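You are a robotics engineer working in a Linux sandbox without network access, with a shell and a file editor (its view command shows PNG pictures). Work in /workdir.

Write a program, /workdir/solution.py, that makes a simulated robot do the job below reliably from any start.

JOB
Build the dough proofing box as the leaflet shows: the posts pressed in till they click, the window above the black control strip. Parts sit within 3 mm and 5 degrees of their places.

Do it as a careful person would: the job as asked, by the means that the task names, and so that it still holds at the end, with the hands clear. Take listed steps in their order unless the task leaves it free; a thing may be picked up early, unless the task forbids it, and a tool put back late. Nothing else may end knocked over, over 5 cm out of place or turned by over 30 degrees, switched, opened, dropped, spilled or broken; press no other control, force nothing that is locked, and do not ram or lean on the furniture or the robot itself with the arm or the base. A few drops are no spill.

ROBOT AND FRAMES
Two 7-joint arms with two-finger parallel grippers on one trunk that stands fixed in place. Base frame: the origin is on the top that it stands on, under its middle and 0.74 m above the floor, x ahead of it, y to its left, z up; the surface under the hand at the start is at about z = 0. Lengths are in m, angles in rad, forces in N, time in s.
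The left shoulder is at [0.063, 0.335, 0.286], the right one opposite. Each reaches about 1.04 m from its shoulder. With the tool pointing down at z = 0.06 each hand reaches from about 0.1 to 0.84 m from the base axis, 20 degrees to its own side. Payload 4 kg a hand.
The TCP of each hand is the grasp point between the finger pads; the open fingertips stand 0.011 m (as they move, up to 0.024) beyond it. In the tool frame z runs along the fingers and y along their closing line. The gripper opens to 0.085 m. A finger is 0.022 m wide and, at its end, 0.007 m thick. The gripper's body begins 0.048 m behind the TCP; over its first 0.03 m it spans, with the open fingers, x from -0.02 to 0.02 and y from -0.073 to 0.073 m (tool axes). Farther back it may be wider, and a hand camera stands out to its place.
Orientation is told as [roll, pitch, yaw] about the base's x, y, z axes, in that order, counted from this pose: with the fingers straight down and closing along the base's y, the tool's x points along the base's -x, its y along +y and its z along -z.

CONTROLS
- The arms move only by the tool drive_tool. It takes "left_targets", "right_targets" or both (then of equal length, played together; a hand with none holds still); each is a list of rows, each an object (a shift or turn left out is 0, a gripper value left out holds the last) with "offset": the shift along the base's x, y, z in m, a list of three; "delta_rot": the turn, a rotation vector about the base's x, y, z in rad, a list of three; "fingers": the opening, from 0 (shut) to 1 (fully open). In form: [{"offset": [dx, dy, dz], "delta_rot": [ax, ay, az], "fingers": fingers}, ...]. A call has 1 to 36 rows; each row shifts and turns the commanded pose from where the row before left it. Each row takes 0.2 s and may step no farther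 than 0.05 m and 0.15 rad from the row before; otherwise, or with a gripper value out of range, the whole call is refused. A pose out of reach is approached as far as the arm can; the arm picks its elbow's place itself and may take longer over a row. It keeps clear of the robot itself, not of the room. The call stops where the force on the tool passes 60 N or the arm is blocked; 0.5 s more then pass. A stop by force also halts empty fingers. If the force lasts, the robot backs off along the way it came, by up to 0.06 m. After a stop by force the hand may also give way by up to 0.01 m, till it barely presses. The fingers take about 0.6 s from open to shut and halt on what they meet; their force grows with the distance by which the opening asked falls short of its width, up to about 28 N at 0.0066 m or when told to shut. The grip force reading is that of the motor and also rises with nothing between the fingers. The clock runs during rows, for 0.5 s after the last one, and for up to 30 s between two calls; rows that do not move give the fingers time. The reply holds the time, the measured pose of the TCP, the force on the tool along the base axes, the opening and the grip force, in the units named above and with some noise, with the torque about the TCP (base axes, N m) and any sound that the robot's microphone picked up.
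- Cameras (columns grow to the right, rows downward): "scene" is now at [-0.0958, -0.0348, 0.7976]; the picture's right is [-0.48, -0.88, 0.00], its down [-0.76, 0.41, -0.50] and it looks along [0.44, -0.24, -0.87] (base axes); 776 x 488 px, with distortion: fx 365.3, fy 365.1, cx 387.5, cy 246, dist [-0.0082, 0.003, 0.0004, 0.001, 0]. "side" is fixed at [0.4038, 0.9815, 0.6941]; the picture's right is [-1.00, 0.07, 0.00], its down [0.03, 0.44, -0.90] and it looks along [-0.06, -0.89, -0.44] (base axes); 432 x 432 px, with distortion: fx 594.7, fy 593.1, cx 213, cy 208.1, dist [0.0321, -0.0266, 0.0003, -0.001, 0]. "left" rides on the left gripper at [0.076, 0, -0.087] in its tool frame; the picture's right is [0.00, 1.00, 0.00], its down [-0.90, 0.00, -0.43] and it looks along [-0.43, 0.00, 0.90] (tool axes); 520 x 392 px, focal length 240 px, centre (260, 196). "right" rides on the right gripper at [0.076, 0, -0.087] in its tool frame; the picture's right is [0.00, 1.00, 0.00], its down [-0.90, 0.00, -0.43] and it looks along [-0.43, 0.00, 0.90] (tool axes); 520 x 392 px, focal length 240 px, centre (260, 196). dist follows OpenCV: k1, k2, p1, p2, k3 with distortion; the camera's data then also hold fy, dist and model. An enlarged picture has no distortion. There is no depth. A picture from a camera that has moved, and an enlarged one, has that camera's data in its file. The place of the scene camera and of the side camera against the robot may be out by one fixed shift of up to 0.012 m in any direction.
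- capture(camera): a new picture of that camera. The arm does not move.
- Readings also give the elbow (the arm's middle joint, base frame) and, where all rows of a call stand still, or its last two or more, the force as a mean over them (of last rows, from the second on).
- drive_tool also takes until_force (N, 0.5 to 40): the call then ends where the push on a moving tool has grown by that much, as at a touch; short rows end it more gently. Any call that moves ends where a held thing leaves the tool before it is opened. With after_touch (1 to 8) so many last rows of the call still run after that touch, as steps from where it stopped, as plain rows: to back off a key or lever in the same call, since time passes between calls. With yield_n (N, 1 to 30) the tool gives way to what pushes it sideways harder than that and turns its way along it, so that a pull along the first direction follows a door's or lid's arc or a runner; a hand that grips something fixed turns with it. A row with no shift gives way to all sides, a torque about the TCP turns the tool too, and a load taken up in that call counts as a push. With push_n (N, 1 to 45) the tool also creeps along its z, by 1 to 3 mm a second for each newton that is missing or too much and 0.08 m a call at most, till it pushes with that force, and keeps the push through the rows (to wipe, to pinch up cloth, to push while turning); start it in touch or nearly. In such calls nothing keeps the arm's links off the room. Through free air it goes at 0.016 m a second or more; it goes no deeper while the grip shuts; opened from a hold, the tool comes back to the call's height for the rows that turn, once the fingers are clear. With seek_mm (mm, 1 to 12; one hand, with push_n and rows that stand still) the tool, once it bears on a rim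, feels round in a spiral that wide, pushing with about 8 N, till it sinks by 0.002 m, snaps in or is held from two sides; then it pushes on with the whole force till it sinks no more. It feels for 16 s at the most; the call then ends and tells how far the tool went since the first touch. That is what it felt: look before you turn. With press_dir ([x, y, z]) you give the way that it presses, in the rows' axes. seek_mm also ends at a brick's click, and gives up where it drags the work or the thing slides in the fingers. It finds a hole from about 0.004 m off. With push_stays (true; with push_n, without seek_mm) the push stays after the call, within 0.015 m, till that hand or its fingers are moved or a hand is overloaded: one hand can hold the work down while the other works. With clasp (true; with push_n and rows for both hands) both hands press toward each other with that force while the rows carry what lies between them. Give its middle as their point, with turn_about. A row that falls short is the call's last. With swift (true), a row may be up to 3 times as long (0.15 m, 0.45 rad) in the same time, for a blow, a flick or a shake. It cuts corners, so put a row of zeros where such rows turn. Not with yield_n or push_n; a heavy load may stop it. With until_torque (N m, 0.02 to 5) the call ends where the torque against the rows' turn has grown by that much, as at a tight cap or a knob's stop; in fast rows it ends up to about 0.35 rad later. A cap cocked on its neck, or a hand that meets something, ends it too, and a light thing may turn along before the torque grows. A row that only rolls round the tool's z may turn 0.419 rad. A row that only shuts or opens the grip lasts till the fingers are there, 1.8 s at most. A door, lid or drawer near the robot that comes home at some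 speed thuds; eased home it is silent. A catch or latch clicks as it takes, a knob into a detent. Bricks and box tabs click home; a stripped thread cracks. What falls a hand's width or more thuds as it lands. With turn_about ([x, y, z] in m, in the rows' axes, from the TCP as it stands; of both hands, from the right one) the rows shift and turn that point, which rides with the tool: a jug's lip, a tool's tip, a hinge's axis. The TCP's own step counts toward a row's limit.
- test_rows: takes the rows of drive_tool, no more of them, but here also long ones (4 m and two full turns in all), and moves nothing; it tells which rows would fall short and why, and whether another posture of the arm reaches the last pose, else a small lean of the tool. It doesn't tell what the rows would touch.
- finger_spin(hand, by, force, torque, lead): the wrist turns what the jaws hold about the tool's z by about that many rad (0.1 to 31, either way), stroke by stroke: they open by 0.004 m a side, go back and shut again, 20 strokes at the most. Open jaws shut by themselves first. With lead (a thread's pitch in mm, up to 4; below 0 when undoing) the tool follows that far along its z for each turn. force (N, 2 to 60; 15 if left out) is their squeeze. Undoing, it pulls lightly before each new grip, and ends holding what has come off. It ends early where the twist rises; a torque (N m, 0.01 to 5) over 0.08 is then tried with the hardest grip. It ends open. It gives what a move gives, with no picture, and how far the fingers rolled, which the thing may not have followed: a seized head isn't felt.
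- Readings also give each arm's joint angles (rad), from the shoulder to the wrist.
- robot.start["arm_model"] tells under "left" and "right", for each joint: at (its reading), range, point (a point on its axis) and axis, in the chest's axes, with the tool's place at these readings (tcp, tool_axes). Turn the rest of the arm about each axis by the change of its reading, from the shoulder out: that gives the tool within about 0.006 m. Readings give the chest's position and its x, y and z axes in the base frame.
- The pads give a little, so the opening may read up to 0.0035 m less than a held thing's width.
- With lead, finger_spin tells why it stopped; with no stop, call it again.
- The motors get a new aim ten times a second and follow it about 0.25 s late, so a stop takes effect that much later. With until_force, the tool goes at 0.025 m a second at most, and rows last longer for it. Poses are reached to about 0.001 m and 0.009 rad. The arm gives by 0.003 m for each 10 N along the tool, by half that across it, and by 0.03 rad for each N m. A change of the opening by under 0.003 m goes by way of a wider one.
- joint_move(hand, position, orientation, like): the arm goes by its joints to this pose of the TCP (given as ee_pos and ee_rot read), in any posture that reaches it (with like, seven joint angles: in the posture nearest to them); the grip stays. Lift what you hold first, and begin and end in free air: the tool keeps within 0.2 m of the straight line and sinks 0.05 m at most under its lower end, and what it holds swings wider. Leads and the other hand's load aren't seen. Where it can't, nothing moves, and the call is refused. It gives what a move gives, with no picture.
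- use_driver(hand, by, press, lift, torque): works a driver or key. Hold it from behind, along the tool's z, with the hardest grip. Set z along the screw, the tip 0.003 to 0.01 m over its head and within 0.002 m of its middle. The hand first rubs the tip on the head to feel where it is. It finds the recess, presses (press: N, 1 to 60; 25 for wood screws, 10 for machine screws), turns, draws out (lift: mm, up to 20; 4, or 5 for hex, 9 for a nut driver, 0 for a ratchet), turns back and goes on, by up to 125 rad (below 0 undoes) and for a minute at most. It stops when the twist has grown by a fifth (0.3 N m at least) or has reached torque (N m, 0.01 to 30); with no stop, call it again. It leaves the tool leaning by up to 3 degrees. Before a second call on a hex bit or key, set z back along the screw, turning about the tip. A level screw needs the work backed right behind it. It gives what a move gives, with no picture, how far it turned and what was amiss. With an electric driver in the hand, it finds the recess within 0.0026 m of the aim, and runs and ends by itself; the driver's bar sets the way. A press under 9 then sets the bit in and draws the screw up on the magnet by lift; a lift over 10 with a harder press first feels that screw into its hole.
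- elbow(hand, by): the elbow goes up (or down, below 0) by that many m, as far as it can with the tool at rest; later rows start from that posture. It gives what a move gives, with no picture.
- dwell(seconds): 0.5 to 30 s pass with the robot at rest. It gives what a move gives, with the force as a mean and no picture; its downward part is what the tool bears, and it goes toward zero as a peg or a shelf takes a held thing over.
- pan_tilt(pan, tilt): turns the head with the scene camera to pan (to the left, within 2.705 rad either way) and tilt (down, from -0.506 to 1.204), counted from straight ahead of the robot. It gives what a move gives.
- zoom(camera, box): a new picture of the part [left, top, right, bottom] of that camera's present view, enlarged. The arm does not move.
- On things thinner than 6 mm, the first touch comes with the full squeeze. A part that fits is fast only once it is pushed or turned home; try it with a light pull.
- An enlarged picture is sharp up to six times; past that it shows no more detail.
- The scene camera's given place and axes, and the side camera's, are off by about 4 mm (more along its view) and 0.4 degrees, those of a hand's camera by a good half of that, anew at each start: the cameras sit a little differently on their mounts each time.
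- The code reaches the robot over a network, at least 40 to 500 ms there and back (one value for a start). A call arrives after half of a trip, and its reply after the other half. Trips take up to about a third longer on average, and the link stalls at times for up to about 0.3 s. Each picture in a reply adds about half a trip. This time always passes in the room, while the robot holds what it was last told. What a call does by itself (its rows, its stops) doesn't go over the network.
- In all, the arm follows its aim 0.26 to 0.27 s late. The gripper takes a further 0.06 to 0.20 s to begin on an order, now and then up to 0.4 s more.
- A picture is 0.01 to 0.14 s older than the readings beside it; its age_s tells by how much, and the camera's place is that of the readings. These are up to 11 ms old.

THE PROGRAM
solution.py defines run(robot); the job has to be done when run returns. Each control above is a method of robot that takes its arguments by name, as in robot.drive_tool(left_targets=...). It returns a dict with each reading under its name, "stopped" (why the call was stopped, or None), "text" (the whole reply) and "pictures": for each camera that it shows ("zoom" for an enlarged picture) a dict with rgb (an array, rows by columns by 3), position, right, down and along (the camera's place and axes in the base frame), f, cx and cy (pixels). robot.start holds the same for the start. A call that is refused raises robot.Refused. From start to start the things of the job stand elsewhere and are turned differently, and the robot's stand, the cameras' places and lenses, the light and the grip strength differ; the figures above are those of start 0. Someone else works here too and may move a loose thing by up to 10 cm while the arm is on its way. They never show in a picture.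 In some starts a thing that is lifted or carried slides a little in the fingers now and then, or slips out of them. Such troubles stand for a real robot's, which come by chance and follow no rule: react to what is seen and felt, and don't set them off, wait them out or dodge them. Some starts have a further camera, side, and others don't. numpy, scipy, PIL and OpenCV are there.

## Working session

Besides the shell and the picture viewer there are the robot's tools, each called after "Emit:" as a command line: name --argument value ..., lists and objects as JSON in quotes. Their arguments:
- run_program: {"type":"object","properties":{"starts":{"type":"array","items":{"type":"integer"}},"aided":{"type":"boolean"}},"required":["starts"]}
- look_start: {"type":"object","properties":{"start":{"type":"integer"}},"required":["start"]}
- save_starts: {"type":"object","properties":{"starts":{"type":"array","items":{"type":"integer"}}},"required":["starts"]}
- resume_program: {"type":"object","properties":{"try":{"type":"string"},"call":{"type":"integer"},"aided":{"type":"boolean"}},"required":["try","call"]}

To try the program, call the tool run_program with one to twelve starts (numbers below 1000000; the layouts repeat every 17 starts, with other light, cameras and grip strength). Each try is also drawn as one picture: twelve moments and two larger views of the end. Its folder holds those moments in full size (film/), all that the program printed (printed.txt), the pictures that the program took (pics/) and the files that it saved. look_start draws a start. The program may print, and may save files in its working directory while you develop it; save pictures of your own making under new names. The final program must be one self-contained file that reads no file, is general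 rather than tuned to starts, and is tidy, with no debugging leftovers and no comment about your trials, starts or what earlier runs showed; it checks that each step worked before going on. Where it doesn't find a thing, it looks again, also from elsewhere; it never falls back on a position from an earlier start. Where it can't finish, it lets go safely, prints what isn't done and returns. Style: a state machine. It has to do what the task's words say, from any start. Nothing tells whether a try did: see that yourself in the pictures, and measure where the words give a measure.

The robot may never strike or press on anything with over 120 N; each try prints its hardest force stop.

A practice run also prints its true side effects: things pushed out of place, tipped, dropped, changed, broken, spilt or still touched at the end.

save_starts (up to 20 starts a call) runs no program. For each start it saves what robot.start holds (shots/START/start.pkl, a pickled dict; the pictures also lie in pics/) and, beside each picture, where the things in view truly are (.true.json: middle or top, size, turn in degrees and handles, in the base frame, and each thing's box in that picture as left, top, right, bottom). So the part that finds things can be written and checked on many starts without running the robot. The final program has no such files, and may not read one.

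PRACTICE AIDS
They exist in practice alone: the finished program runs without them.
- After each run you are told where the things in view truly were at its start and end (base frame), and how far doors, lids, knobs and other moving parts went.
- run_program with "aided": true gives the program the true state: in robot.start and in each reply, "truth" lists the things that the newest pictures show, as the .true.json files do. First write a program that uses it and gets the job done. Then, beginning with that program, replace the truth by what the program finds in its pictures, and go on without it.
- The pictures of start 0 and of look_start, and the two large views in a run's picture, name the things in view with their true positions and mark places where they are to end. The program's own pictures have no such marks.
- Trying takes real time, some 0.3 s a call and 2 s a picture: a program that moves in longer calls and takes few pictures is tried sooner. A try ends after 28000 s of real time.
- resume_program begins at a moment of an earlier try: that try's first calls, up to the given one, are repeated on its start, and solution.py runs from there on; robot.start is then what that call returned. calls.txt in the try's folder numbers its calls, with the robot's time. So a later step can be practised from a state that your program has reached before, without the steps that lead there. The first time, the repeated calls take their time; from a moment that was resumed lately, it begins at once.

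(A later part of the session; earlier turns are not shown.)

```bash
cd /workdir; cat src/7_builder.py | head -700
```

```text
# ---------------------------------------------------------------- the state machine

LIGHT_TOUCH, FIRM_TOUCH = 3.0, 7.0
HOVER = 0.006
MOST_TRIES, MOST_SETBACKS = 14, 2
NUDGES = np.array([(0, 0), (0, 0), (1, 0), (-1, 0), (0, 1), (0, -1)]) * 0.002


class Builder:
    """Each state is a method that does one step, checks it and gives the next state."""

    def __init__(self, robot):
        self.link = Link(robot)
        self.arms = {side: Arm(self.link, side) for side in ("left", "right")}
        self.arms["left"].other, self.arms["right"].other = self.arms["right"], self.arms["left"]
        self.eyes = Eyes(self.link, self.arms)
        self.world = World(self.arms)
        self.planner = Planner(self.world, self.eyes)
        self.todo = list(self.world.parts)
        self.plan, self.place, self.aim = NO_PLAN, None, None
        self.tries = 0          # with this part
        self.setbacks = 0       # with this hold on it
        self.misses = 0         # at this seat
        self.nudge = np.zeros(2)
        self.unsure = False     # a panel may sit askew in the fingers
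        self.home = False       # it was heard or felt to be on its seat

    def run(self, state):
        while state:
            try:
                state = state()
            except Trouble as trouble:
                print(f"Trouble: {trouble}")
                if state in (self.give_up, self.finish):
                    state = self.finish if state == self.give_up else None
                elif isinstance(trouble, Stuck) or state == self.survey:
                    state = self.give_up
                else:
                    state = self.lost if isinstance(trouble, Dropped) else self.recover
        print("Not done: " + ", ".join(part.name for part in self.todo) if self.todo else "The proofing box is built.")

    @property
    def part(self):
        return self.todo[0]

    @property
    def arm(self):
        return self.arms.get(self.part.holder, self.plan.arm)

    def spend_try(self):
        self.tries += 1
        if self.tries > MOST_TRIES:
            raise Stuck(f"too many tries with the {self.part.name}")

    # ------------------------------------------------------------ moving

    def travel(self, arm, goal, fingers=None, alone=True):
        """Takes a hand, and what it holds, to a pose by a clear way; if alone, once the other one is parked."""
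        world = self.world
        if alone:
            self.make_way(arm)
        self.planner.parked.discard(arm.side)
        self.aim = (arm, goal)
        held = world.on(arm.side)
        load = beads([block(part.offset, part.kind.size) for part in held], 0.03) + [0, 0, 0, 0.01]
        lowest = 0.065 - (load[:, :3] @ goal[2, :3]).min() if held else 0.2
        fixed = world.room() + arm.links()[:1] + arm.other.body() + world.part_boxes(world.on(arm.other.side))
        loose = world.loose() + [TABLE_TOP]
        if not held:
            arm.relax(fixed + loose)
        stopped = arm.drive(arm.route(station(goal), fixed, loose, load, lowest), pace=0.8 if held else 1.0, fingers=fingers)
        if held:
            self.check_hold()
        if stopped or gap(arm.pose, goal)[0] > 0.015:
            raise Trouble(f"the {arm.side} arm didn't arrive ({stopped})")
        if not held:
            arm.relax(fixed + loose)

    def park(self, arm):
        if arm.side not in self.planner.parked:
            self.travel(arm, self.planner.parking(arm), alone=False)
            self.planner.parked.add(arm.side)
            self.planner.at_rest[arm.side] = arm.body()

    def make_way(self, arm):
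        """Parks the other arm; where this one is in its way, this one first."""
        try:
            self.park(arm.other)
        except Trouble:
            self.park(arm)
            self.park(arm.other)

    def holds(self, arm):
        """Whether the fingers stand as far apart as the part is thick."""
        width = self.part.kind.width
        return abs(arm.reading("opening") - width) < min(0.006, 0.6 * width)

    def check_hold(self):
        if not self.holds(self.arm):
            raise Dropped(f"the {self.part.name} has left the fingers")

    def close_on(self, arm, reach, askew=False):
        """Brings the open fingers around the part and shuts them. Backs off if they don't hold it."""
        target, ready = self.world.pose(self.part) @ reach, arm.pose
        self.aim = (arm, target)
        arm.move(target, until_force=FIRM_TOUCH)
        if gap(arm.pose, target)[0] < 0.004:
            arm.settle(target)
            arm.set_fingers(0)
            if self.holds(arm) or askew and PANEL_THICKNESS < arm.reading("opening") < 0.025:
                return True
            arm.set_fingers(self.part.kind.gape)
        arm.move(ready, pace=0.5)
        self.planner.failed.append(self.aim)
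        return False

    def take_over(self, arm, grip, target):
        """Notes that a hand holds the part. Its fingers centre the part, but leave any miss along them."""
        x, _, z, _, pitch, _ = station(inverse(arm.pose) @ target)
        self.world.where.pop(self.part.name, None)
        self.setbacks, self.unsure = 0, self.part.astray
        self.part.holder, self.part.offset, self.part.grip = arm.side, frame(x, 0, z, 0, pitch) @ inverse(grip), grip

    def draw_back(self, arm, rise):
        """Draws the fingers off what they were around, then lifts the hand."""
        clear = arm.pose @ frame(z=0.04)
        arm.drive([station(clear), station(raised(clear, rise))], pace=0.7)

    # ------------------------------------------------------------ looking

    def lookout_points(self, near):
        """Points all over the table, nearest to this one first."""
        points = apply(self.world.where["table"], grid((-0.55, -0.27), np.arange(0.25, 1.3, 0.33), 0))
        return sorted(points, key=lambda point: np.linalg.norm(point - near))

    def lookouts(self, near):
        """Views of the table: by the head, then by the hands."""
        yield self.eyes.look("scene")
        for point in self.lookout_points(near):
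            arm = self.planner.viewer(point, 0.46)
            cost, pose = self.planner.vantage(arm, point, 0.46)
            if np.isfinite(cost):
                self.travel(arm, pose)
                yield self.eyes.look(arm.side)

    def find(self, things, near):
        """Searches the table for things that stand as they were set out. Gives those that it doesn't find."""
        for view in self.lookouts(near):
            things = [thing for thing in things if not self.world.find(thing, view)]
            if not things:
                break
        return things

    def look_around(self, arm, point, height, boxes=()):
        """Views of a point from several sides, enlarged on the boxes if any are given."""
        views = []
        for pose in self.planner.tour(arm, point, height):
            self.travel(arm, pose, FULL_OPENING)
            self.link.call("dwell", seconds=0.5)
            views.append(self.eyes.look(arm.side, boxes))
        return views

    def calibrate_on(self, arm, thing):
        """Looks at a thing from several sides, to find both it and how this hand's camera sits on its mount."""
        world = self.world
        views = self.look_around(arm, world.where[thing][:3, 3] + [0, 0, BASE_TOP], 0.3, world.boxes(thing, 0.03))
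        if len(views) < 4 or sum(world.track(thing, view) for view in views) < 3:
            return False
        if thing == "base" and not any([world.face_strip(view) for view in views]):
            return False

        def mounted(values, view):
            view.remount(values[3:])
            return world.where[thing] @ frame(values[0], values[1], 0, values[2])

        result = fit(views, world.looks(thing)[3], mounted, [0.01, 0.01, 0.1] + [0.003] * 3 + [0.005] * 3,
                     (0.012, 0.008, 0.004, 0.002, 0.001), world.screens(thing))
        if result.support > 0.8:
            world.where[thing], self.eyes.mounts[arm.side] = result.pose, result.values[3:]
            self.eyes.calibrated.add(arm.side)
        return result.support > 0.8

    def measure_hold(self):
        """Looks how the part sits in the fingers, and tells whether it is seen there. A panel shows only its edge."""
        part = self.part
        boxes = [block(raised(self.world.pose(part), -drop), part.kind.size, 0.012) for drop in (0, 0.02)]
        return part.kind in PANELS or self.world.track_held(part, self.eyes.look(self.arm.side, boxes, close=True))

    def hand_at_seat(self):
        """The pose of the hand that puts the held part on its seat."""
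        return self.world.where["base"] @ self.place @ frame(*self.nudge) @ inverse(self.part.offset)

    def height_over_seat(self):
        return self.world.pose(self.part)[2, 3] - self.place[2, 3]

    # ------------------------------------------------------------ states: getting ready

    def survey(self):
        """Finds the walls, clears the head's view and finds every thing of the job."""
        if not any(self.world.find_room(view) for view in self.eyes.glances()):
            raise Stuck("can't make out the table")
        for arm in self.arms.values():
            self.park(arm)
        self.world.find_room(self.eyes.look("scene"))
        missing = self.find(["base", *STANDS, "lid", "rack", "pan"], apply(self.world.where["table"], (-0.5, 0.2, 0)))
        if missing:
            raise Stuck(f"can't find: {', '.join(missing)}")
        return self.calibrate

    def calibrate(self):
        """Calibrates each hand's camera on the base or, where it can't, on another thing."""
        for arm in self.arms.values():
            for thing in ("base", "lid", "post stand"):
                if arm.side not in self.eyes.calibrated:
                    self.calibrate_on(arm, thing)
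        if not self.eyes.calibrated:
            raise Trouble("the base isn't where it was")
        return self.choose

    # ------------------------------------------------------------ states: taking a part

    def choose(self):
        """Picks the way to get the next part into a hand."""
        if not self.todo:
            return self.finish
        self.spend_try()
        part = self.part
        self.plan = self.planner.take(part, self.world.pose(part))
        if self.plan.cost > 30 and part.holder == part.name:
            self.plan = cheapest([self.plan, self.planner.drag(part)])
        if self.plan is NO_PLAN:
            raise Stuck(f"no arm can take the {part.name} to its seat")
        return {Fetch: self.approach, Scoop: self.scoop, Raising: self.back_up, Drag: self.drag}[type(self.plan)]

    def approach(self):
        """Brings the open hand up to the part. One that stands as it was set out has to be seen there twice."""
        part, arm, world = self.part, self.arm, self.world
        kind, grip = part.kind, self.plan.reach
        if part.astray:
            self.travel(arm, world.pose(part) @ grip @ frame(z=BACK_OFF), kind.gape)
            return self.grip
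        proud = kind.size[2] - kind.grip_height
        self.travel(arm, raised(world.pose(part) @ grip, kind.look_height), kind.gape)
        for step, leeway, unseen in ((raised(grip, proud + 0.04), 0.035, self.search),
                                     (grip @ frame(z=proud + 0.032), 0.008, self.choose)):
            expected = world.pose(part)
            if not world.track(part.holder, self.eyes.look(arm.side, world.boxes(part.holder, 0.03))):
                return unseen
            if np.greater(gap(world.pose(part), expected), (leeway, 7 * leeway)).any():
                return self.choose
            arm.move(world.pose(part) @ step)
        return self.grip

    def grip(self):
        """Shuts the fingers on the part."""
        part, arm = self.part, self.arm
        if not self.close_on(arm, self.plan.reach):
            return self.locate if part.astray or len(self.planner.failed) > 1 else self.choose
        self.take_over(arm, self.plan.grip, self.world.pose(part) @ self.plan.reach)
        return self.lift

    def lift(self):
        """Lifts the part clear. A flat one that can't be made out in the fingers is put back, the first few times."""
        part, arm = self.part, self.arm
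        arm.move(frame(*self.planner.way_up(arm, part)) @ arm.pose, pace=0.25)
        self.check_hold()
        return self.carry if part.kind.slender or self.measure_hold() or self.tries > 3 else self.let_go

    # ------------------------------------------------------------ states: seating a part

    def carry(self):
        """Takes the part over the seat that suits its grip best, unless the other hand does better."""
        part, arm = self.part, self.arm
        cost, index, _ = least(self.planner.seatings(arm, part, part.grip[None]))
        if part.kind.slender and cost > HAND_OVER:
            meeting = self.planner.meeting(part)
            if meeting.cost + HAND_OVER < cost:
                self.plan = meeting
                return self.hand_over
        if self.unsure and part.kind in PANELS:
            return self.inspect
        if np.isinf(cost):
            raise Trouble(f"the {arm.side} arm can't take the {part.name} to its seat")
        self.place, self.misses, self.nudge = self.world.free_seats(part)[index], 0, np.zeros(2)
        self.travel(arm, raised(self.hand_at_seat(), max(part.kind.entry + 0.034, 0.1) - self.place[2, 3]))
        return self.align

    def inspect(self):
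        """Shows both faces of a panel to the head, to see how it sits in the fingers. The camera's own error cancels."""
        part, arm, world = self.part, self.arm, self.world
        self.unsure, slips = False, []
        for pose in self.planner.showing(arm, part):
            self.travel(arm, pose)
            self.link.call("dwell", seconds=0.5)
            slips.append(world.slip_of(part, self.eyes.look("scene", world.part_boxes([part], 0.035))))
        if len(slips) == 2 and all(slip is not None for slip in slips) and np.less(np.ptp(slips, axis=0), (0.04, 0.006, 0.05)).all():
            along, _, turned = np.mean(slips, 0)
            part.offset = part.offset @ part.kind.centre @ frame(along, pitch=turned) @ inverse(part.kind.centre)
            part.grip = inverse(part.offset)
        return self.carry

    def align(self):
        """Looks at the base and at how the part sits in the fingers, and holds the part just over its seat."""
        part, arm, world = self.part, self.arm, self.world
        if part.kind is not LID:
            result = world.measure("base", self.eyes.look(arm.side, world.boxes("base", 0.02)), doubt=0.001)
            if result.seen > 40 and result.support < 0.5 and not self.setbacks:
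                raise Trouble("the base isn't where it was")
            if result.seen > 40 and result.support > 0.85:
                world.where["base"] = result.pose
        self.measure_hold()
        self.aim = (arm, self.hand_at_seat())
        hover = raised(self.hand_at_seat(), part.kind.entry + HOVER - self.place[2, 3])
        arm.move(raised(self.hand_at_seat(), self.height_over_seat()), pace=0.5)
        if not arm.move(hover, pace=0.1, until_force=LIGHT_TOUCH):
            arm.settle(hover)
        self.check_hold()
        return self.seat

    def seat(self):
        """Lowers the part by touch till it rests on its seat. A post that bears on its socket's rim feels its way in."""
        part, arm, target = self.part, self.arm, self.hand_at_seat()
        inside = max(part.kind.entry - 0.008 - self.place[2, 3], 0)
        stopped = arm.move(raised(target, inside), pace=0.025, until_force=part.kind.push)
        for height in [*np.arange(inside - 0.03, 0.01, -0.03), -0.005]:
            stopped = stopped or arm.move(raised(target, height), pace=0.12 if height > 0 else 0.04,
                                          until_force=2 * part.kind.push)
        self.check_hold()
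        if self.height_over_seat() > part.kind.slack and not self.link.clicked:
            self.measure_hold()
        if self.height_over_seat() > part.kind.slack and not self.link.clicked and part.kind is POST:
            self.link.call("drive_tool", **{f"{arm.side}_targets": [{}] * 2}, push_n=14, seek_mm=4, press_dir=[0, 0, -1])
            self.check_hold()
        if self.link.clicked or self.height_over_seat() < part.kind.slack:
            return self.press if part.kind is POST else self.release
        return self.retry

    def press(self):
        """Presses a post home till it clicks."""
        for force in (15, 25, 38):
            if not self.link.clicked:
                self.arm.touch((0, 0, -0.006 - 0.0003 * force), force)
        self.check_hold()
        return self.release if self.link.clicked else self.retry

    def retry(self):
        """Lifts a part that didn't go in and shifts the aim: for a panel, away from the end that bears."""
        part, arm = self.part, self.arm
        self.misses += 1
        twist = 0
        if part.kind in PANELS:
            pose, before = self.world.pose(part), arm.load()
            arm.move(raised(arm.pose, -0.0015))
            force, torque = arm.load() - before
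            twist = (torque + np.cross((arm.pose - pose)[:3, 3], force)) @ pose[:3, 1]
            if pose[2, 3] > POST_TOP:
                part.offset = inverse(arm.pose) @ raised(self.world.pose(part), POST_TOP - pose[2, 3])
        arm.move(raised(arm.pose, part.kind.entry + 0.034 - self.world.pose(part)[2, 3]), pace=0.3)
        self.check_hold()
        if self.misses == len(NUDGES):
            self.setbacks = MOST_SETBACKS
            raise Trouble(f"the {part.name} won't go in")
        if self.misses == 2 and part.kind in PANELS and not self.setbacks:
            raise Trouble(f"the {part.name} may have slid in the fingers")
        self.nudge = self.nudge + [0.0017 * np.sign(twist), 0] if abs(twist) > 0.1 else NUDGES[self.misses]
        return self.align

    def release(self):
        """Lets go of the seated part."""
        part, arm = self.part, self.arm
        arm.set_fingers(part.kind.gape)
        self.plan = self.plan._replace(arm=arm)
        part.holder, part.offset, self.home = "base", self.place, self.link.clicked
        return self.tamp if part.kind in PANELS else self.check

    def tamp(self):
        """Presses the shut fingers on a panel's top, to push it home and to feel that it stands at its height."""
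        part, arm = self.part, self.arm
        arm.move(raised(arm.pose, 0.042), pace=0.5)
        arm.set_fingers(0)
        arm.touch((0, 0, -0.036), FIRM_TOUCH)
        self.home = abs(room_left(self.world.part_boxes([part]), hand_balls(0), arm.pose)) < 0.002
        return self.check

    def check(self):
        """Draws the hand away and looks at the base, and at the part unless that was heard or felt to be home."""
        part, world = self.part, self.world
        self.draw_back(self.arm, part.kind.look_height - 0.04)
        view = self.eyes.look(self.arm.side, world.boxes("base", 0.02))
        if part.kind is not LID:
            world.track("base", view)
        if part.kind.slender:
            return self.next_part if self.home else self.locate
        seated = world.pose(part)
        result = fit([view], part.kind.edges, lambda v, _: seated @ frame(*v), (0.003, 0.003, 0.0005, 0.03),
                     (0.005, 0.003), world.screens(part.name))
        if result.support > 0.65 and result.weakest > 0.3 and np.less(gap(result.pose, seated), (0.0025, 0.07)).all():
            return self.next_part
        return self.locate

    def next_part(self):
        self.todo.pop(0)
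        self.tries, self.planner.failed, self.link.clicked = 0, [], False
        return self.choose

    # ------------------------------------------------------------ states: a part that has gone astray

    def lost(self):
        """Takes the hand that has lost its part up."""
        arm = self.arm
        self.world.set_loose(self.part, self.world.pose(self.part))
        arm.move(raised(arm.pose, max(0.3 - arm.pose[2, 3], 0)), fingers=self.part.kind.gape)
        return self.locate

    def locate(self):
        """Finds the part in whatever pose it lies: around where it last was, then all over the table."""
        part, world, planner = self.part, self.world, self.planner
        last = world.pose(part)
        world.set_loose(part, last)
        near = (last @ part.kind.centre)[:3, 3] * [1, 1, 0]
        for point in [near, *self.lookout_points(near)]:
            views = self.look_around(planner.viewer(point, 0.37), point, 0.37)
            for pose in world.spot(part, views) if len(views) > 2 else ():
                middle = (pose @ part.kind.centre)[:3, 3]
                height = max(0.35 - middle[2], 0.25)
                views = self.look_around(planner.viewer(middle, height), middle, height, [block(pose, part.kind.size, 0.02)])
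                if len(views) > 1 and world.confirm(part, views, pose):
                    seat = world.seat_under(part)
                    if seat is None or part.kind is POST and not self.link.clicked:
                        return self.choose
                    del world.where[part.name]
                    part.holder, part.offset = "base", seat
                    return self.next_part
        raise Stuck(f"can't find the {part.name}")

    def drag(self):
        """Presses the shut fingers on the part and slides it over the table."""
        arm, start = self.arm, self.plan.start
        self.travel(arm, raised(start, 0.03), 0)
        self.aim = (arm, start)
        if arm.touch((0, 0, -0.055), LIGHT_TOUCH):
            arm.move(frame(*self.plan.shift) @ arm.pose, pace=0.12, push_n=4, press_dir=[0, 0, -1])
            self.world.where[self.part.name] = frame(*(arm.pose - start)[:2, 3]) @ self.world.pose(self.part)
        self.planner.failed.append(self.aim)
        arm.move(raised(arm.pose, 0.05))
        return self.locate

    def scoop(self):
        """Shuts the fingers askew on a panel's raised edge, and lifts that edge till the panel lies along them."""
        part, arm, reach = self.part, self.arm, self.plan.reach
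        lying = self.world.pose(part)
        self.travel(arm, lying @ reach @ frame(z=BACK_OFF), part.kind.gape)
        if not self.close_on(arm, reach, askew=True):
            return self.locate
        self.take_over(arm, self.plan.grip, lying @ reach)
        sag = ((lying - self.world.pose(part)) @ part.kind.centre)[:3, 3]
        arm.move(frame(*2 * sag) @ arm.pose, pace=0.15)
        return self.lift

    def back_up(self):
        """Sets one hand's fingers on the table behind a flat panel, and with the other's pushes it against them."""
        arm, stop, hinge = self.arm, self.arm.other, self.plan.hinge
        self.travel(stop, raised(self.plan.backstop, 0.02), 0)
        stop.touch((0, 0, -0.026), LIGHT_TOUCH)
        if stop.pose[2, 3] > self.plan.backstop[2, 3] + 0.003:
            self.planner.failed.append(self.aim)
            return self.locate
        stop.move(raised(stop.pose, -0.001))
        beside = hinge.lifter(0, 0, 0.008)
        self.travel(arm, raised(beside, 0.03), 0, alone=False)
        self.aim = (arm, beside)
        arm.settle(raised(beside, 0.007))
        if arm.touch((0, 0, -0.011), 2) and arm.pose[2, 3] < beside[2, 3] + 0.003:
            arm.settle(raised(arm.pose, 0.0008))
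            if arm.touch(-0.04 * hinge.pose[:3, 1], 4):
                shift = frame(*(arm.pose - hinge.lifter(0, 0))[:3, 3])
                self.plan = self.plan._replace(hinge=hinge._replace(pose=shift @ hinge.pose))
                return self.tip_up
        return self.let_lie

    def tip_up(self):
        """Lifts the panel's edge in an arc, pressing it toward the fingers that stop it."""
        arm, hinge = self.arm, self.plan.hinge
        for last, step in zip(TIPPING, TIPPING[1:]):
            miss = (arm.pose - hinge.lifter(*last))[:3, 3]
            if np.linalg.norm(miss) > 0.012:
                return self.let_lie
            arc = [station(frame(*miss) @ hinge.lifter(*angles)) for angles in between(last, step, 4)]
            toward = -(hinge.pose @ frame(roll=(last[0] + step[0]) / 2))[:3, 1]
            arm.drive([arc], pace=0.2, push_n=4, press_dir=toward.tolist(), push_stays=True)
        return self.catch

    def catch(self):
        """Opens the fingers, so that the tipped panel sinks between them, and grips it."""
        arm, target = self.arm, self.plan.hinge.catcher()
        arm.set_fingers(0.036)
        self.link.call("dwell", seconds=1)
        arm.move(target, pace=0.2)
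        arm.set_fingers(0)
        if not self.holds(arm):
            return self.let_lie
        self.take_over(arm, self.plan.grip, target)
        return self.lift

    def let_lie(self):
        """Takes both hands off a panel that didn't come up."""
        self.planner.failed.append(self.aim)
        self.draw_back(self.arm, 0.02)
        self.park(self.arm)
        return self.locate

    def hand_over(self):
        """Passes the part to the other hand."""
        part, giver, plan = self.part, self.arm, self.plan
        self.spend_try()
        self.travel(giver, plan.giver_pose)
        self.measure_hold()
        self.travel(plan.arm, self.world.pose(part) @ plan.reach @ frame(z=BACK_OFF), part.kind.gape, alone=False)
        self.check_hold()
        if self.close_on(plan.arm, plan.reach):
            self.take_over(plan.arm, plan.grip, self.world.pose(part) @ plan.reach)
            giver.set_fingers(part.kind.gape)
            giver.move(giver.pose @ frame(z=BACK_OFF), pace=0.5)
        self.check_hold()
        self.measure_hold()
        return self.carry

    def set_down(self):
        """Takes a part that is held badly to a clear place on the table."""
        self.setbacks = 0
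        self.travel(self.arm, raised(self.planner.clearing(self.arm, self.part), 0.05))
        return self.square_up if self.part.kind in PANELS else self.let_go

    def square_up(self):
        """Presses a panel's lower edge on the table, which turns it straight between the fingers."""
        part, arm = self.part, self.arm
        if arm.touch((0, 0, -0.06), 14):
            part.offset = inverse(arm.pose) @ raised(self.world.pose(part), -self.world.pose(part)[2, 3])
        return self.lift

    def let_go(self):
        """Lowers the held part till it rests on something, and leaves it there."""
        part, arm = self.part, self.arm
        arm.touch((0, 0, -self.world.pose(part)[2, 3] - 0.01), FIRM_TOUCH)
        arm.set_fingers(part.kind.gape)
        self.world.set_loose(part, self.world.pose(part))
        self.draw_back(arm, 0.08)
        return self.locate

    # ------------------------------------------------------------ states: other troubles, and the end

    def search(self):
        """Looks for a part, or its stand, that isn't where it was."""
        return self.locate if self.find([self.part.holder], self.world.pose(self.part)[:3, 3]) else self.choose

    def recover(self):
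        """Looks at the base afresh after a step that failed, and takes the step up again."""
        world = self.world
        self.spend_try()
        self.planner.failed.append(self.aim)
        point = world.where["base"][:3, 3]
        arm = self.planner.viewer(point, 0.42)
        self.travel(arm, self.planner.vantage(arm, point, 0.42)[1])
        if not world.track("base", self.eyes.look(arm.side, world.boxes("base", 0.05))):
            self.find(["base"], point)
        if self.part.holder in self.arms:
            self.setbacks, self.unsure = self.setbacks + 1, True
            return self.set_down if self.setbacks > MOST_SETBACKS else self.carry
        if self.part.astray or self.part.holder == "base":
            return self.locate
        return self.choose if self.eyes.calibrated else self.calibrate

    def give_up(self):
        """Sets down what a hand still holds."""
        if self.part.holder in self.arms:
            with contextlib.suppress(Trouble):
                self.set_down()
            self.let_go()
        return self.finish

    def finish(self):
        """Takes both hands away."""
        if "table" in self.world.where:
            self.make_way(self.arms["left"])
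            self.park(self.arms["left"])


def run(robot):
    builder = Builder(robot)
    builder.run(builder.survey)
```

```bash
cd /workdir; cat src/6_planner.py; cat src/debug.py
```

```text
# ---------------------------------------------------------------- planning

# Poses of the hand in the part's frame: reach as the fingers shut, grip once they hold it (and it is turned upright).
Fetch = namedtuple("Fetch", "cost arm reach grip")
Scoop = namedtuple("Scoop", "cost arm reach grip")
Meeting = namedtuple("Meeting", "cost arm reach grip giver_pose")
Raising = namedtuple("Raising", "cost arm grip hinge backstop")
Drag = namedtuple("Drag", "cost arm start shift")
NO_PLAN = Fetch(np.inf, None, None, None)
HAND_OVER = 12      # what it costs to pass a part to the other hand
HANDS_APART = 0.012
BACK_OFF = 0.055    # how far behind a slanting grip the hand comes down
# As a flat panel is tipped up: its slope, and how far the fingers that lift it lean back.
TIPPING = np.array([(0, 0), (0.08, 0), (0.25, 0), (0.45, 0), (0.65, 0.1), (0.85, 0.2), (1, 0.3), (1.15, 0.45), (1.33, 0.72)])


def cheapest(plans):
    return min([NO_PLAN, *plans], key=lambda plan: plan.cost)


def least(costs):
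    """The lowest cost and its index along each axis."""
    return costs.min(), *np.unravel_index(np.argmin(costs), costs.shape)


def end_on(kind):
    """What turns a grip on a panel's top into one on its end."""
    return kind.centre @ frame(pitch=np.pi / 2) @ frame(z=kind.size[0] / 2 - PANEL_HEIGHT)


def grips_on(kind, freedom):
    """Poses of the hand in a part's frame, and how awkward each is. Freedom 0 gives the plain ones, 2 all."""
    yaws = np.arange(kind.headings) * 2 * np.pi / kind.headings
    if freedom == 2 and kind is POST:
        height, yaw, lean, back = grid((0.125, 0.11, 0.09, 0.065, 0.04, 0.015), yaws, spread(2.4, 19),
                                       (0, 0.008, 0.016, 0.02, 0.024, 0.028)).T
        grips = frame(0, 0, height, yaw, lean) @ frame(z=back)
        awkward = 25 * (kind.grip_height - height) + 150 * back
    else:
        offsets = (0, kind.offsets, kind.offsets + (-0.03, 0.03, -0.045, 0.045) * (kind in PANELS))[freedom]
        offset, yaw, lean = grid(offsets, yaws, (0, spread(0.45, 7), spread(0.9, 7))[freedom]).T
        grips = frame(offset, 0, kind.grip_height + 0.008 * np.abs(lean), yaw, lean)
        awkward = 40 * np.abs(offset) + 0.5 * np.abs(np.sin(yaw)) * (kind is POST)
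    awkward = awkward + 4 * np.abs(lean) + 3 * np.maximum(np.sin(lean), 0)
    if freedom == 2 and kind in PANELS:
        grips, awkward = np.concatenate([grips, end_on(kind) @ grips]), np.tile(awkward, 2)
    clear = room_left(solid(kind, np.eye(4)), PALM_BALLS, grips) > 0.003
    return grips[clear], awkward[clear]


def scoops_on(kind):
    """Grips on a panel that begin askew, with one finger slipped under its edge: reaches, grips and awkwardness."""
    depth, roll, offset, yaw, lean = grid((0.02, 0.028), (-0.8, -0.55, -0.3, 0.3, 0.55, 0.8), spread(0.045, 7),
                                          (0, np.pi), spread(0.35, 3)).T
    grips = frame(offset, 0, finger_length(0) - depth, yaw, lean)
    reaches = frame(z=PANEL_HEIGHT, roll=roll) @ frame(y=-0.011 * np.sign(roll)) @ grips
    awkward = 13 + 40 * np.abs(offset) + 6 * np.abs(lean) + 3 * np.abs(roll) - 300 * depth
    clear = room_left(solid(kind, np.eye(4)), hand_balls(kind.gape), reaches) > 0.001
    edges = np.array([np.eye(4), end_on(kind)])[:, None]
    return *[(edges @ poses[clear]).reshape(-1, 4, 4) for poses in (reaches, raised(grips, PANEL_HEIGHT))], np.tile(awkward[clear], 2)


def grip_balls(kind):
    """Balls that enclose a hand as it comes up to a part and shuts on it."""
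    return np.concatenate([hand_balls(kind.gape), hand_balls(kind.width), PALM_BALLS + [0, 0, BACK_OFF, 0]])


def hands_apart(kind, grips, others):
    """Whether a second hand has room, at each of the other grips, beside one at each of the first."""
    balls = hand_balls(kind.width), hand_balls(kind.gape)
    return np.array([ball_gap(*balls, inverse(grip) @ others) > HANDS_APART for grip in grips])


def fingertip(point, lean, heading):
    """The pose of a shut hand, its wrist leaning toward y, whose fingertips have their edge toward -y at the point."""
    return rigid(point, (-lean, 0, 0)) @ frame(0, 0.006, finger_length(0), heading)


class Hinge(namedtuple("Hinge", "pose width heading")):
    """The edge that a flat panel is tipped up about: its frame has y toward the edge that is lifted."""

    def lifter(self, slope, lean, beyond=0.0):
        """The pose of the hand whose shut fingers press on the lifted edge."""
        return self.pose @ fingertip(apply(frame(roll=slope), (0, self.width + beyond, 0.0005)), lean, self.heading)

    def catcher(self):
        """The pose of the hand that grips the lifted edge."""
        return self.pose @ frame(roll=1.2) @ frame(y=self.width - 0.0085, roll=-np.pi / 2) @ frame(yaw=self.heading)

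    def backstops(self):
        """Poses of the hand whose shut fingers keep the panel from sliding."""
        return np.array([self.pose @ frame(0, -0.014, 0, turn) @ fingertip((0, 0, 0), -lean, heading)
                         for turn, lean, heading in grid(spread(0.6, 3), (0.5, 0.65, 0.8), (0, np.pi))])


class Planner:
    """Weighs the ways to do a step by what they ask of the arms. A way that is shut costs infinity."""

    def __init__(self, world, eyes):
        self.world, self.eyes, self.arms = world, eyes, list(world.arms.values())
        self.at_rest = {}       # each arm's boxes when it is parked
        self.parked = set()
        self.failed = []        # arms and the poses at which they have failed with this part

    def bounds(self, arm):
        """What an arm has to keep clear of while the other one is parked."""
        return self.world.room() + arm.links()[:1] + self.at_rest[arm.other.side]

    def handicap(self, arm):
        return 0.7 * (arm.side in self.parked) + 5 * (arm.side not in self.eyes.calibrated)

    def effort(self, arm, part, poses, balls, rise, bounds=None):
        """What it costs an arm to come down to each pose, with these balls clear of all but the part."""
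        hands, solids = poses.reshape(-1, 4, 4), self.world.solids(part) + [self.world.unknown()]
        cost = np.full(len(hands), np.inf)
        live = np.flatnonzero((tilt(hands) < 1.75) & (room_left([TABLE_TOP], balls, hands) > -0.001))
        free = room_left(solids + [TABLE_TOP], balls, hands[live])
        live, free = live[free > -0.001], free[free > -0.001]
        if len(live):
            cost[live] = 3 * np.maximum(1 - free / 0.003, 0) + arm.rate(station(hands[live]), bounds or self.bounds(arm), rise, solids)
        for other, pose in self.failed:
            apart = np.linalg.norm((hands - pose)[:, :3] * [1.5, 1.5, 1.5, 25], axis=(1, 2))
            cost += (other is arm) * (0.5 + 3 * np.exp(-apart ** 2))
        return cost.reshape(poses.shape[:-2])

    def crowding(self, part, poses, boxes):
        """What it costs to hold a part in each pose, by how near it comes to the room, the things and these boxes."""
        room = room_left(self.world.room() + self.world.loose() + boxes, beads(solid(part.kind, np.eye(4)), 0.04), poses)
        return np.where(room < 0.015, np.inf, 100 * np.maximum(0.05 - room, 0))

    def parking(self, arm):
        """The pose of a hand out to its own side, high over the table."""
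        swing, radius = grid(np.linspace(-0.2, 1.3, 7), (0.27, 0.34)).T
        azimuth = arm.outward * swing
        poses = frame(*arm.shoulder, 0.36, azimuth) @ frame(radius)
        walls = [padded(box, 0.03) for box in self.world.room()[:2]]
        return poses[np.argmin(arm.rate(station(poses), walls) - swing)]

    def vantage(self, arm, point, height, heading=None):
        """The cost and the pose of the hand that best shows a point from this height."""
        yaw, pitch = grid(np.arange(-np.pi, np.pi, np.pi / 8), (0, -0.25, -0.5)).T
        turns = frame(yaw=yaw, pitch=pitch)[:, :3, :3]
        sight = turns @ [-0.2, 0, -1]
        eyes = point + sight * (height / sight[:, 2:])
        stations = np.column_stack([eyes - turns @ CAMERA, yaw, pitch, 0 * yaw])
        turn = np.abs(wrap(yaw - (station(arm.pose)[3] if heading is None else heading)))
        cost = arm.rate(stations, self.bounds(arm)) + turn * (0.3 if heading is None else 2) - pitch
        return cost.min(), frame(*stations[np.argmin(cost)])

    def tour(self, arm, point, height):
        """The poses, as far as the arm reaches them, from which it sees a point from five sides."""
        azimuth = np.arctan2(*(point[:2] - arm.shoulder)[::-1])
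        sides = np.array([(-1.2, -1, 0), (-0.6, 0, -1), (0, 0, 0), (0.6, 0, 1), (1.2, 1, 0)]) * [1, height / 4, height / 4]
        stops = [self.vantage(arm, apply(frame(*point, azimuth), (ahead, aside, 0)), height, azimuth + turn)
                 for turn, ahead, aside in sides[::-1 if wrap(station(arm.pose)[3] - azimuth) > 0 else 1]]
        return [pose for cost, pose in stops if np.isfinite(cost)]

    def viewer(self, point, height):
        """The arm that is best placed to look at a point."""
        return min(self.arms, key=lambda arm: min(self.vantage(arm, point, height)[0], 99) + self.handicap(arm)
                   + 5 * len(self.world.on(arm.side)) + 8 * np.linalg.norm(arm.shoulder - point[:2]))

    def seatings(self, arm, part, grips):
        """What it costs an arm to set the part on each free seat with each grip."""
        kind, seats = part.kind, self.world.where["base"] @ self.world.free_seats(part)
        return self.effort(arm, part, seats[:, None] @ grips, grip_balls(kind), min(kind.rise, 0.16) - 0.02)

    def onward(self, arm, part, grips):
        """What it costs to bring a part, held by each of the grips, to a seat: by this hand or by way of the other."""
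        cost = self.seatings(arm, part, grips).min(0)
        if part.kind.slender and part.astray:
            plain, awkward = grips_on(part.kind, 1)
            taking = self.seatings(arm.other, part, plain).min(0) + awkward
            takers = part.kind.flips[:, None] @ plain[np.argsort(taking)[:4]]
            at_once = hands_apart(part.kind, grips, takers).any((1, 2))
            cost = np.minimum(cost, HAND_OVER + np.minimum(np.where(at_once, taking.min(), np.inf), 2 * HAND_OVER))
        return cost

    def picks(self, plan, part, pose, reaches, grips, awkward):
        """For each arm, the best of these grips on a part in this pose, as a plan of the given type."""
        kind, reaches = part.kind, part.kind.flips[:, None] @ reaches
        for arm in self.arms:
            efforts = self.effort(arm, part, pose @ reaches, grip_balls(kind), kind.rise)
            live = np.isfinite(efforts).any(0)
            if live.any():
                cost, flip, index = least(efforts[:, live] + awkward[live] + self.onward(arm, part, grips[live]))
                yield plan(cost + self.handicap(arm), arm, reaches[flip, live][index], grips[live][index])

    def fetch(self, part, pose):
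        """The best way to grip a part in this pose. Where a plain grip does well, no other is tried."""
        best = NO_PLAN
        for freedom, enough in enumerate((3.5, 12, 6)):
            grips, awkward = grips_on(part.kind, freedom)
            best = cheapest([best, *self.picks(Fetch, part, pose, grips, grips, awkward)])
            if best.cost < enough:
                return best
        if part.kind in PANELS and part.holder == part.name:
            return cheapest([best, *self.picks(Scoop, part, pose, *scoops_on(part.kind))])
        return best

    def raising(self, part, pose):
        """The best way to tip up a panel that lies flat: one hand stops an edge, the other lifts the opposite one."""
        kind, shut, plans = part.kind, hand_balls(0), []
        top = frame(z=kind.grip_height)
        for (turn, width, grip), arm in itertools.product(
                [(np.pi / 2, PANEL_HEIGHT, top), (0, kind.size[0], end_on(kind) @ top)], self.arms):
            onward = self.onward(arm, part, grip[None])[0]
            for side, heading in grid((0, np.pi), (0, np.pi)):
                yaw = np.arctan2(pose[1, 0], pose[0, 0]) + turn + side - np.pi / 2
                hinge = Hinge(frame(*(pose @ kind.centre)[:2, 3], 0, yaw) @ frame(y=-width / 2), width, heading)
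                lifts = raised(np.array([hinge.lifter(0, 0, 0.01), *[hinge.lifter(*step) for step in TIPPING[4::2]],
                                         hinge.catcher()]), 0.004)
                backstops = raised(hinge.backstops(), 0.004)
                stops = self.effort(arm.other, part, backstops, shut, 0.1, self.world.room() + arm.other.links()[:1])
                for index in np.argsort(stops)[:3]:
                    if np.isfinite(stops[index]) and self.world.on_table(np.array([backstops[index], lifts[0]])[:, :3, 3]).all():
                        bounds = self.world.room() + arm.links()[:1] + arm.other.body_at(backstops[index])
                        efforts = self.effort(arm, part, lifts, shut, 0.06, bounds)
                        cost = 5 + onward + stops[index] + efforts.mean() + efforts.max()
                        plans.append(Raising(cost, arm, grip, hinge, raised(backstops[index], -0.004)))
        return cheapest(plans)

    def take(self, part, pose):
        """The best way to get a part in this pose into a hand."""
        flat = part.kind in PANELS and gap(pose, part.kind.laid_flat(pose))[0] < 1e-4
        return self.raising(part, pose) if flat else self.fetch(part, pose)

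    def way_up(self, arm, part):
        """The shift that lifts a gripped part, and takes it off a wall or a column that it lies close beside."""
        sideways = 0.04 * frame(yaw=np.arange(8) * np.pi / 4)[:, :3, 0]
        shifts = np.vstack([np.zeros(3), sideways]) + [0, 0, 0.035]
        room = room_left(self.bounds(arm), beads(solid(part.kind, self.world.pose(part)), 0.02), frame(*shifts.T))
        in_stand = part.kind.slender and not part.astray
        return shifts[0 if in_stand or room[0] > 0.015 else np.argmax(room)]

    def showing(self, arm, part):
        """Two poses of the hand that hold a panel upright in one place, with either face to the head's camera."""
        view = self.eyes.view("scene", self.eyes.whole["scene"])
        x, y, z, turn = grid((0.28, 0.35, 0.42, 0.49), arm.shoulder[1] + spread(0.32, 9), (0.2, 0.26), spread(0.4, 3)).T
        places = frame(x, y, z, np.arctan2(y - view.eye[1], x - view.eye[0]) + turn + np.c_[both(np.pi / 2)])
        hands, corners = places @ inverse(part.offset), apply(places[0], shell(block(np.eye(4), part.kind.size), 0.06))
        off_centre = np.abs(view.project(corners) / view.centre - 1).max((1, 2))
        cost = self.effort(arm, part, hands, grip_balls(part.kind), 0.02).sum(0) + self.crowding(part, places[0], [])
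        cost += np.where(off_centre < 0.85, 2 * np.abs(turn) + 3 * np.linalg.norm(places[0, :, :2, 3] - arm.pose[:2, 3], axis=1), np.inf)
        best = np.argsort(cost)[:30]
        for index in best:
            links = self.at_rest[arm.other.side] + [padded(box, 0.01) for hand in hands[:, index] for box in arm.body_at(hand)[:4]]
            cost[index] += 20 * np.isfinite(first_hit(view.eye, corners[index] - view.eye, links)).mean()
        index = best[np.argmin(cost[best])]
        return sorted(hands[:, index], key=lambda hand: gap(hand, arm.pose)[1]) if np.isfinite(cost[index]) else []

    def slides(self, part):
        """The shifts by which a part can slide over the table without shoving anything, and the room where each ends."""
        world = self.world
        shifts = grid(spread(0.3, 25), spread(0.3, 25), 0)
        points = shell(block(world.pose(part), part.kind.size), 0.014)
        footprint = points * [1, 1, 0] + [0, 0, 0.004]
        shifts = shifts[world.on_table(footprint + shifts[:, None]).all(1)]
        boxes = world.solids(part) + world.room() + [world.unknown()] + [arm.links()[0] for arm in self.arms]
        for box in boxes:
            moving = points if distance(box, footprint).min() < -0.003 else footprint
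            gaps = distance(box, moving + np.linspace(0, 1, 9)[:, None, None, None] * shifts[:, None]).min(2)
            shifts = shifts[(gaps > np.minimum(gaps[0], 0.008) - 0.0015).all(0)]
        return shifts, np.min([distance(box, footprint + shifts[:, None]).min(1) for box in boxes], 0)

    def meeting(self, part):
        """The best way to pass a held part to the other hand."""
        kind, giver = part.kind, self.world.arms[part.holder]
        taker, plans = giver.other, []
        grips, awkward = grips_on(kind, 2)
        apart = hands_apart(kind, part.grip[None], kind.flips[:, None] @ grips)[0]
        live = np.argsort(np.where(apart.any(0), awkward, np.inf))[:150]
        costs = np.where(apart[:, live], awkward[live] + self.onward(taker, part, grips[live]), np.inf)
        x, y, z, turn, spin = grid((0.32, 0.42, 0.52), spread(0.12, 3), (0.36, 0.42), spread(0.5, 3), np.arange(12) * np.pi / 6).T
        lines = frame(x, y, z, turn, roll=-giver.outward * np.pi / 2) @ frame(yaw=spin)
        for flip, index in zip(*np.unravel_index(np.argsort(costs, axis=None)[:8], costs.shape)):
            hands = np.array([part.grip, kind.flips[flip] @ grips[live[index]]])
            poses = lines @ inverse(rod(*apply(hands[::-1], [(0, 0, 0.12)])[:, 0], 0).pose)
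            cost = costs[flip, index] + 10 * z + self.crowding(part, poses, [TABLE_TOP])
            for arm, hand in zip((giver, taker), hands):
                bounds = self.world.room() + self.world.loose() + [arm.links()[0], arm.other.links()[0]]
                cost += self.effort(arm, part, poses @ hand, grip_balls(kind), 0.03, bounds)
            plans.append(Meeting(cost.min(), taker, hands[1], grips[live[index]], poses[np.argmin(cost)] @ part.grip))
        return cheapest(plans)

    def drag(self, part):
        """The best way to slide a part that can't be taken to where it can, or else toward the open middle."""
        kind, pose = part.kind, self.world.pose(part)
        shifts, room = self.slides(part)
        length = np.linalg.norm(shifts, axis=1)
        merit = 5 * np.minimum(room, 0.07) - np.linalg.norm(((pose @ kind.centre)[:3, 3] + shifts)[:, :2] - (0.4, 0), axis=1)
        point = apply(pose @ kind.centre, {LID: (0.06, 0, -0.008), RACK: (0, SLATS[2], 0.015)}.get(kind, (0, 0, 0)))
        starts = frame(*point, *grid(np.arange(8) * np.pi / 4, spread(0.4, 3)).T) @ frame(z=finger_length(0) + 0.008)
        plans = []
        for index in distinct(np.arange(len(shifts)), merit - 0.3 * length, shifts, 0.06, 10):
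            rest = self.take(part, frame(*shifts[index]) @ kind.laid_flat(pose)).cost if room[index] > 0.005 else np.inf
            if np.isinf(rest) and merit[index] > merit[np.argmin(length)] + 0.02:
                rest = 70 - 20 * merit[index]
            for arm in self.arms if np.isfinite(rest) else ():
                ends = frame(*np.outer((0, 0.5, 1), shifts[index]).T)[:, None] @ starts
                cost, start = least(self.effort(arm, part, ends, hand_balls(0), 0.06).max(0) + 4 * tilt(starts))
                plans.append(Drag(8 + cost + rest + 10 * length[index], arm, starts[start], shifts[index]))
        return cheapest(plans)

    def clearing(self, arm, part):
        """The pose of the hand that sets its part down where the table is clear."""
        places = self.world.table_places(0.06, np.arange(4) * np.pi / 2)
        room = np.min([distance(box, places[:, :3]) for box in self.world.loose() + self.bounds(arm)], 0)
        poses = frame(*places.T) @ part.grip
        cost = self.effort(arm, part, poses, grip_balls(part.kind), 0.1) - 100 * np.minimum(room, 0.15)
        cost += self.crowding(part, frame(*places.T), [arm.links()[0]])
        if np.isinf(cost.min()):
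            raise Trouble(f"there is no place to set the {part.name} down")
        return poses[np.argmin(cost + 10 * np.linalg.norm(places[:, :2] - (0.4, 0), axis=1))]


# ================= development hooks (not part of the final program)
import pickle, time, copy, traceback, builtins
np.set_printoptions(precision=4, suppress=True, linewidth=200)
D = type("D", (), dict(n=0, fits=[], state="", b=None, truth=[], t0=time.time(), cpu=0))
NAMES = {"base": "proofer base", "pan": "water pan", "rack": "slatted rack", "lid": "proofer lid", "post stand": "post stand", "panel stand": "panel stand",
         "post": "corner post", "back panel": "long back panel", "side panel": "short side panel", "window": "clear window panel"}
_log = []
def print(*a):
    with open("log.txt", "a") as f: builtins.print(*a, file=f)
    if str(a[0]).startswith(("Trouble", "Not done", "The proof")): builtins.print(*a)
_run = run
def run(robot):
    try:
        if "RESUME" in globals(): resume(robot)
        elif "main" in globals(): main(robot)
        else: _run(robot)
    except Exception:
        print(traceback.format_exc()); builtins.print(traceback.format_exc()[-300:])
import io, base64, zlib
class Pk(pickle.Pickler):
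    def persistent_id(self, o):
        if o is D.b.link.robot: return "robot"
        if isinstance(o, (Kind, type)):
            for k, v in globals().items():
                if v is o and k not in ("Rotation",): return k
        if isinstance(o, np.ndarray) and o.ndim == 3 and o.size > 50000: return "zeros %d %d" % o.shape[:2]
def dump(b, state):
    f = io.BytesIO(); Pk(f).dump((b.__dict__, state, D.n, b.link.robot.start.get("arm_model") or D.model, D.truth)); open("s%03d_%s.pk" % (D.n, state), "wb").write(zlib.compress(f.getvalue()))
def undump(data, robot):
    u = pickle.Unpickler(io.BytesIO(zlib.decompress(data)))
    u.persistent_load = lambda k: robot if k == "robot" else np.zeros((*map(int, k.split()[1:]), 3), np.uint8) if k.startswith("zeros") else globals()[k]
    d, state, D.n, D.model, D.truth = u.load()
    rb = type("R", (), dict(start={**d["link"].readings, "arm_model": D.model, "pictures": {}}))
    b = D.b = Builder(rb); b.__dict__.update(d); return b, state
def resume(robot):
    b, state = undump(base64.b64decode(RESUME), robot)
    if "main" in globals(): main(robot, b)
    else: b.run(getattr(b, state))
def fmt(p):
    s = station(p); return "(%.4f %.4f %.4f y%.1f p%.1f" % (*s[:3], np.degrees(s[3]), np.degrees(s[4])) + (" r%.0f)" % np.degrees(s[5]) if abs(s[5]) > 0.03 else ")")
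def versus(name, pose, h):
    L = [t for t in D.truth if t["name"] == NAMES[name.rstrip(" 1234")]]
    if not L: return ""
    c = apply(pose, (0, 0, h / 2)); t = min(L, key=lambda t: np.linalg.norm(c - t["centre"]))
    e = (np.array(t["centre"]) - c) @ pose[:3, :3] * 1e3
    return " TRUE-EST(%.1f %.1f %.1f y%.1f tilt%d)" % (*e, wrap(t["yaw"] - np.degrees(station(pose)[3]), 90), t["tilt"])
def hook(cls, name):
    def deco(f):
        old = getattr(cls, name)
        def new(self, *a, **k): return f(old, self, *a, **k)
        new.__name__ = name; setattr(cls, name, new)
    return deco
@hook(Link, "call")
def _(old, self, control, **a):
    r = old(self, control, **a); D.n += 1
    if "truth" in r and r.get("pictures"): D.truth = r["truth"]
    if control == "drive_tool":
        h = "left" if "left_targets" in a else "right"
        extra = [(k, v) for k, v in r.items() if k not in self.robot.start and "allow" not in k and "so far" not in k and not k.startswith("stopped")]
        if r["stopped"] or extra or "until_force" in a or "push_n" in a or "fingers" in a[h + "_targets"][0] and len(a[h + "_targets"]) == 1:
            print("      #%d" % D.n, h[0], fmt(D.b.arms[h].pose), "F", r[h + "_wrist_force"], "T", r[h + "_torque"], "op", r[h + "_opening"], str(r["stopped"] or "")[:70], extra or "")
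    return r
@hook(Eyes, "view")
def _(old, self, camera, shot, close=False):
    v = old(self, camera, shot, close); b = D.b
    part = b.todo[0].name if b.todo else "end"
    d = dict(shot={**shot, "rgb": cv2.imencode(".png", np.asarray(shot["rgb"]))[1]}, camera=camera, close=close, mount=self.mounts[camera].copy(), truth=D.truth,
             readings={k: x for k, x in self.link.readings.items() if k not in ("pictures", "text", "truth")}, model=self.link.robot.start.get("arm_model") or D.model,
             where=copy.deepcopy(b.world.where), leaflets=list(b.world.leaflets), parts=[(p.holder, p.offset.copy()) for p in b.world.parts], part=part, state=D.state,
             plan=None)
    pickle.dump(d, open("v%03d_%s_%s_%s.pkl" % (D.n, part.replace(" ", ""), D.state, camera), "wb"))
    return v
_fit, _search = fit, search
def fit(*a, **k):
    D.fit = _fit(*a, **k); D.fits.append(D.fit); return D.fit
def search(*a, **k):
    D.search = _search(*a, **k); return D.search
def height(w, thing):
    return {"base": BASE_SIZE, **STANDS}[thing][2] if thing in ("base", *STANDS) else w.on(thing)[0].kind.size[2]
@hook(World, "find")
def _(old, self, thing, view, reach=None):
    r = old(self, thing, view, reach)
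    print("    #%d find" % D.n, thing, reach, "%.2f" % D.search[1], (fmt(self.where[thing]) + versus(thing, self.where[thing], height(self, thing))) if r else "NO"); return r
@hook(World, "measure")
def _(old, self, thing, view, **k):
    r = old(self, thing, view, **k)
    print("    #%d measure" % D.n, thing, "%.2f/%d w%.2f" % (D.fit.support, D.fit.count, D.fit.weakest), np.round(D.fit.values * 1e3, 1), versus(thing, D.fit.pose, height(self, thing))); return r
@hook(World, "find_room")
def _(old, self, view):
    r = old(self, view); print("    room", r, fmt(self.where["table"]), [fmt(p) for p in self.leaflets]); return r
@hook(Builder, "measure_hold")
def _(old, self, *a):
    D.fits = []; r = old(self, *a); p = self.part
    if not D.fits: self.eyes.look(self.arm.side, self.world.part_boxes([p], 0.015))
    nominal = self.arm.pose @ inverse(p.grip); h = self.world.pose(p)
    print("    #%d hold" % D.n, "%.2f" % max([f.support for f in D.fits] + [0]), "" if len(D.fits) < 12 else "WIDE", "" if r else "UNSEEN", "nominal", versus(p.name, nominal, p.kind.size[2]), "fit", versus(p.name, h, p.kind.size[2]), "p%.1f" % np.degrees(station(inverse(nominal) @ h)[4]))
    if D.state == "align" and EXTRA: self.eyes.look("scene", self.world.part_boxes([p], 0.03))
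    return r
@hook(Builder, "calibrate_on")
def _(old, self, arm, thing):
    r = old(self, arm, thing); print("    mount", arm.side, thing, r, "%.2f/%d" % (D.fit.support, D.fit.count), np.round(self.eyes.mounts[arm.side] * 1e3, 2), versus(thing, self.world.where[thing], height(self.world, thing))); return r
@hook(World, "spot")
def _(old, self, part, views):
    r = old(self, part, views); print("    #%d spot" % D.n, *[fmt(p @ part.kind.centre) + versus(part.name, p, part.kind.size[2]) for p in r]); return r
@hook(World, "confirm")
def _(old, self, part, views, pose):
    r = old(self, part, views, pose); p = D.fit.pose
    print("    #%d confirm" % D.n, r, "%.2f/%d" % (D.fit.support, D.fit.count), fmt(p @ part.kind.centre), "tilt %.0f" % np.degrees(tilt(p)), versus(part.name, p, part.kind.size[2]),
          ["%.2f" % groove_contrast(views, q) for q in (p, p @ POST.upended)] if part.kind is POST else ""); return r
EXTRA = False
_names = list(Builder.__dict__)
for _name in [n for n in _names[_names.index("survey"):] if not n.startswith("_") and n != "next_part"]:
    @hook(Builder, _name)
    def _(old, self, name=_name):
        D.state, D.b = name, self
        print("#%d t=%.0f real=%.0f %s %s" % (D.n, self.link.readings["clock"], time.time() - D.t0, name.upper(), self.todo[0].name if self.todo else ""))
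        if name in ("choose", "lost", "recover", "experiment", "locate", "carry", "hand_over"): dump(self, name)
        for f in globals().get("BEFORE", []): f(self, name)
        r = old(self)
        if name in ("choose", "carry") and self.todo and self.plan.arm and (name == "choose" or r.__name__ == "hand_over"):
            print("    plan", type(self.plan).__name__, self.plan.arm.side, "cost %.2f" % self.plan.cost, *[k + fmt(v) for k, v in self.plan._asdict().items() if np.shape(v) == (4, 4)] if type(self.plan) is not Raising else ("backstop", fmt(self.plan.backstop), "hinge", fmt(self.plan.hinge.pose), self.plan.hinge[1:]), getattr(self.plan, "shift", ""))
        if name == "carry" and r.__name__ == "align": print("    seat", fmt(self.place), "hand", fmt(self.arm.pose))
        if name in ("seat", "press") and self.part.holder in self.arms: print("    over seat %.1f" % (1e3 * self.height_over_seat()), self.link.clicked)
        if name == "retry": print("    nudge", self.nudge * 1e3, "aim error", inverse(self.world.where["base"] @ self.place)[:2] @ self.world.pose(self.part)[:, 3] * 1e3)
        if name == "tamp": print("    tamp", self.home, "%.1f" % (1e3 * room_left(self.world.part_boxes([self.part]), hand_balls(0), self.arm.pose)))
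        if name == "check":
            p = self.part; print("    placed", p.name, versus(p.name, self.world.pose(p), p.kind.size[2]), "fit %.2f/%d" % (D.fit.support, D.fit.count), np.round(D.fit.values * 1e3, 1))
        return r
@hook(World, "slip_of")
def _(old, self, part, view):
    D.fits = []; r = old(self, part, view); f = max(D.fits, key=lambda f: f.count)
    print("    #%d slip" % D.n, None if r is None else np.round(r * [1e3, 1e3, 57.3], 1), "%.2f/%d w%.2f" % (f.support, f.count, f.weakest), versus(part.name, self.pose(part), part.kind.size[2])); return r
```

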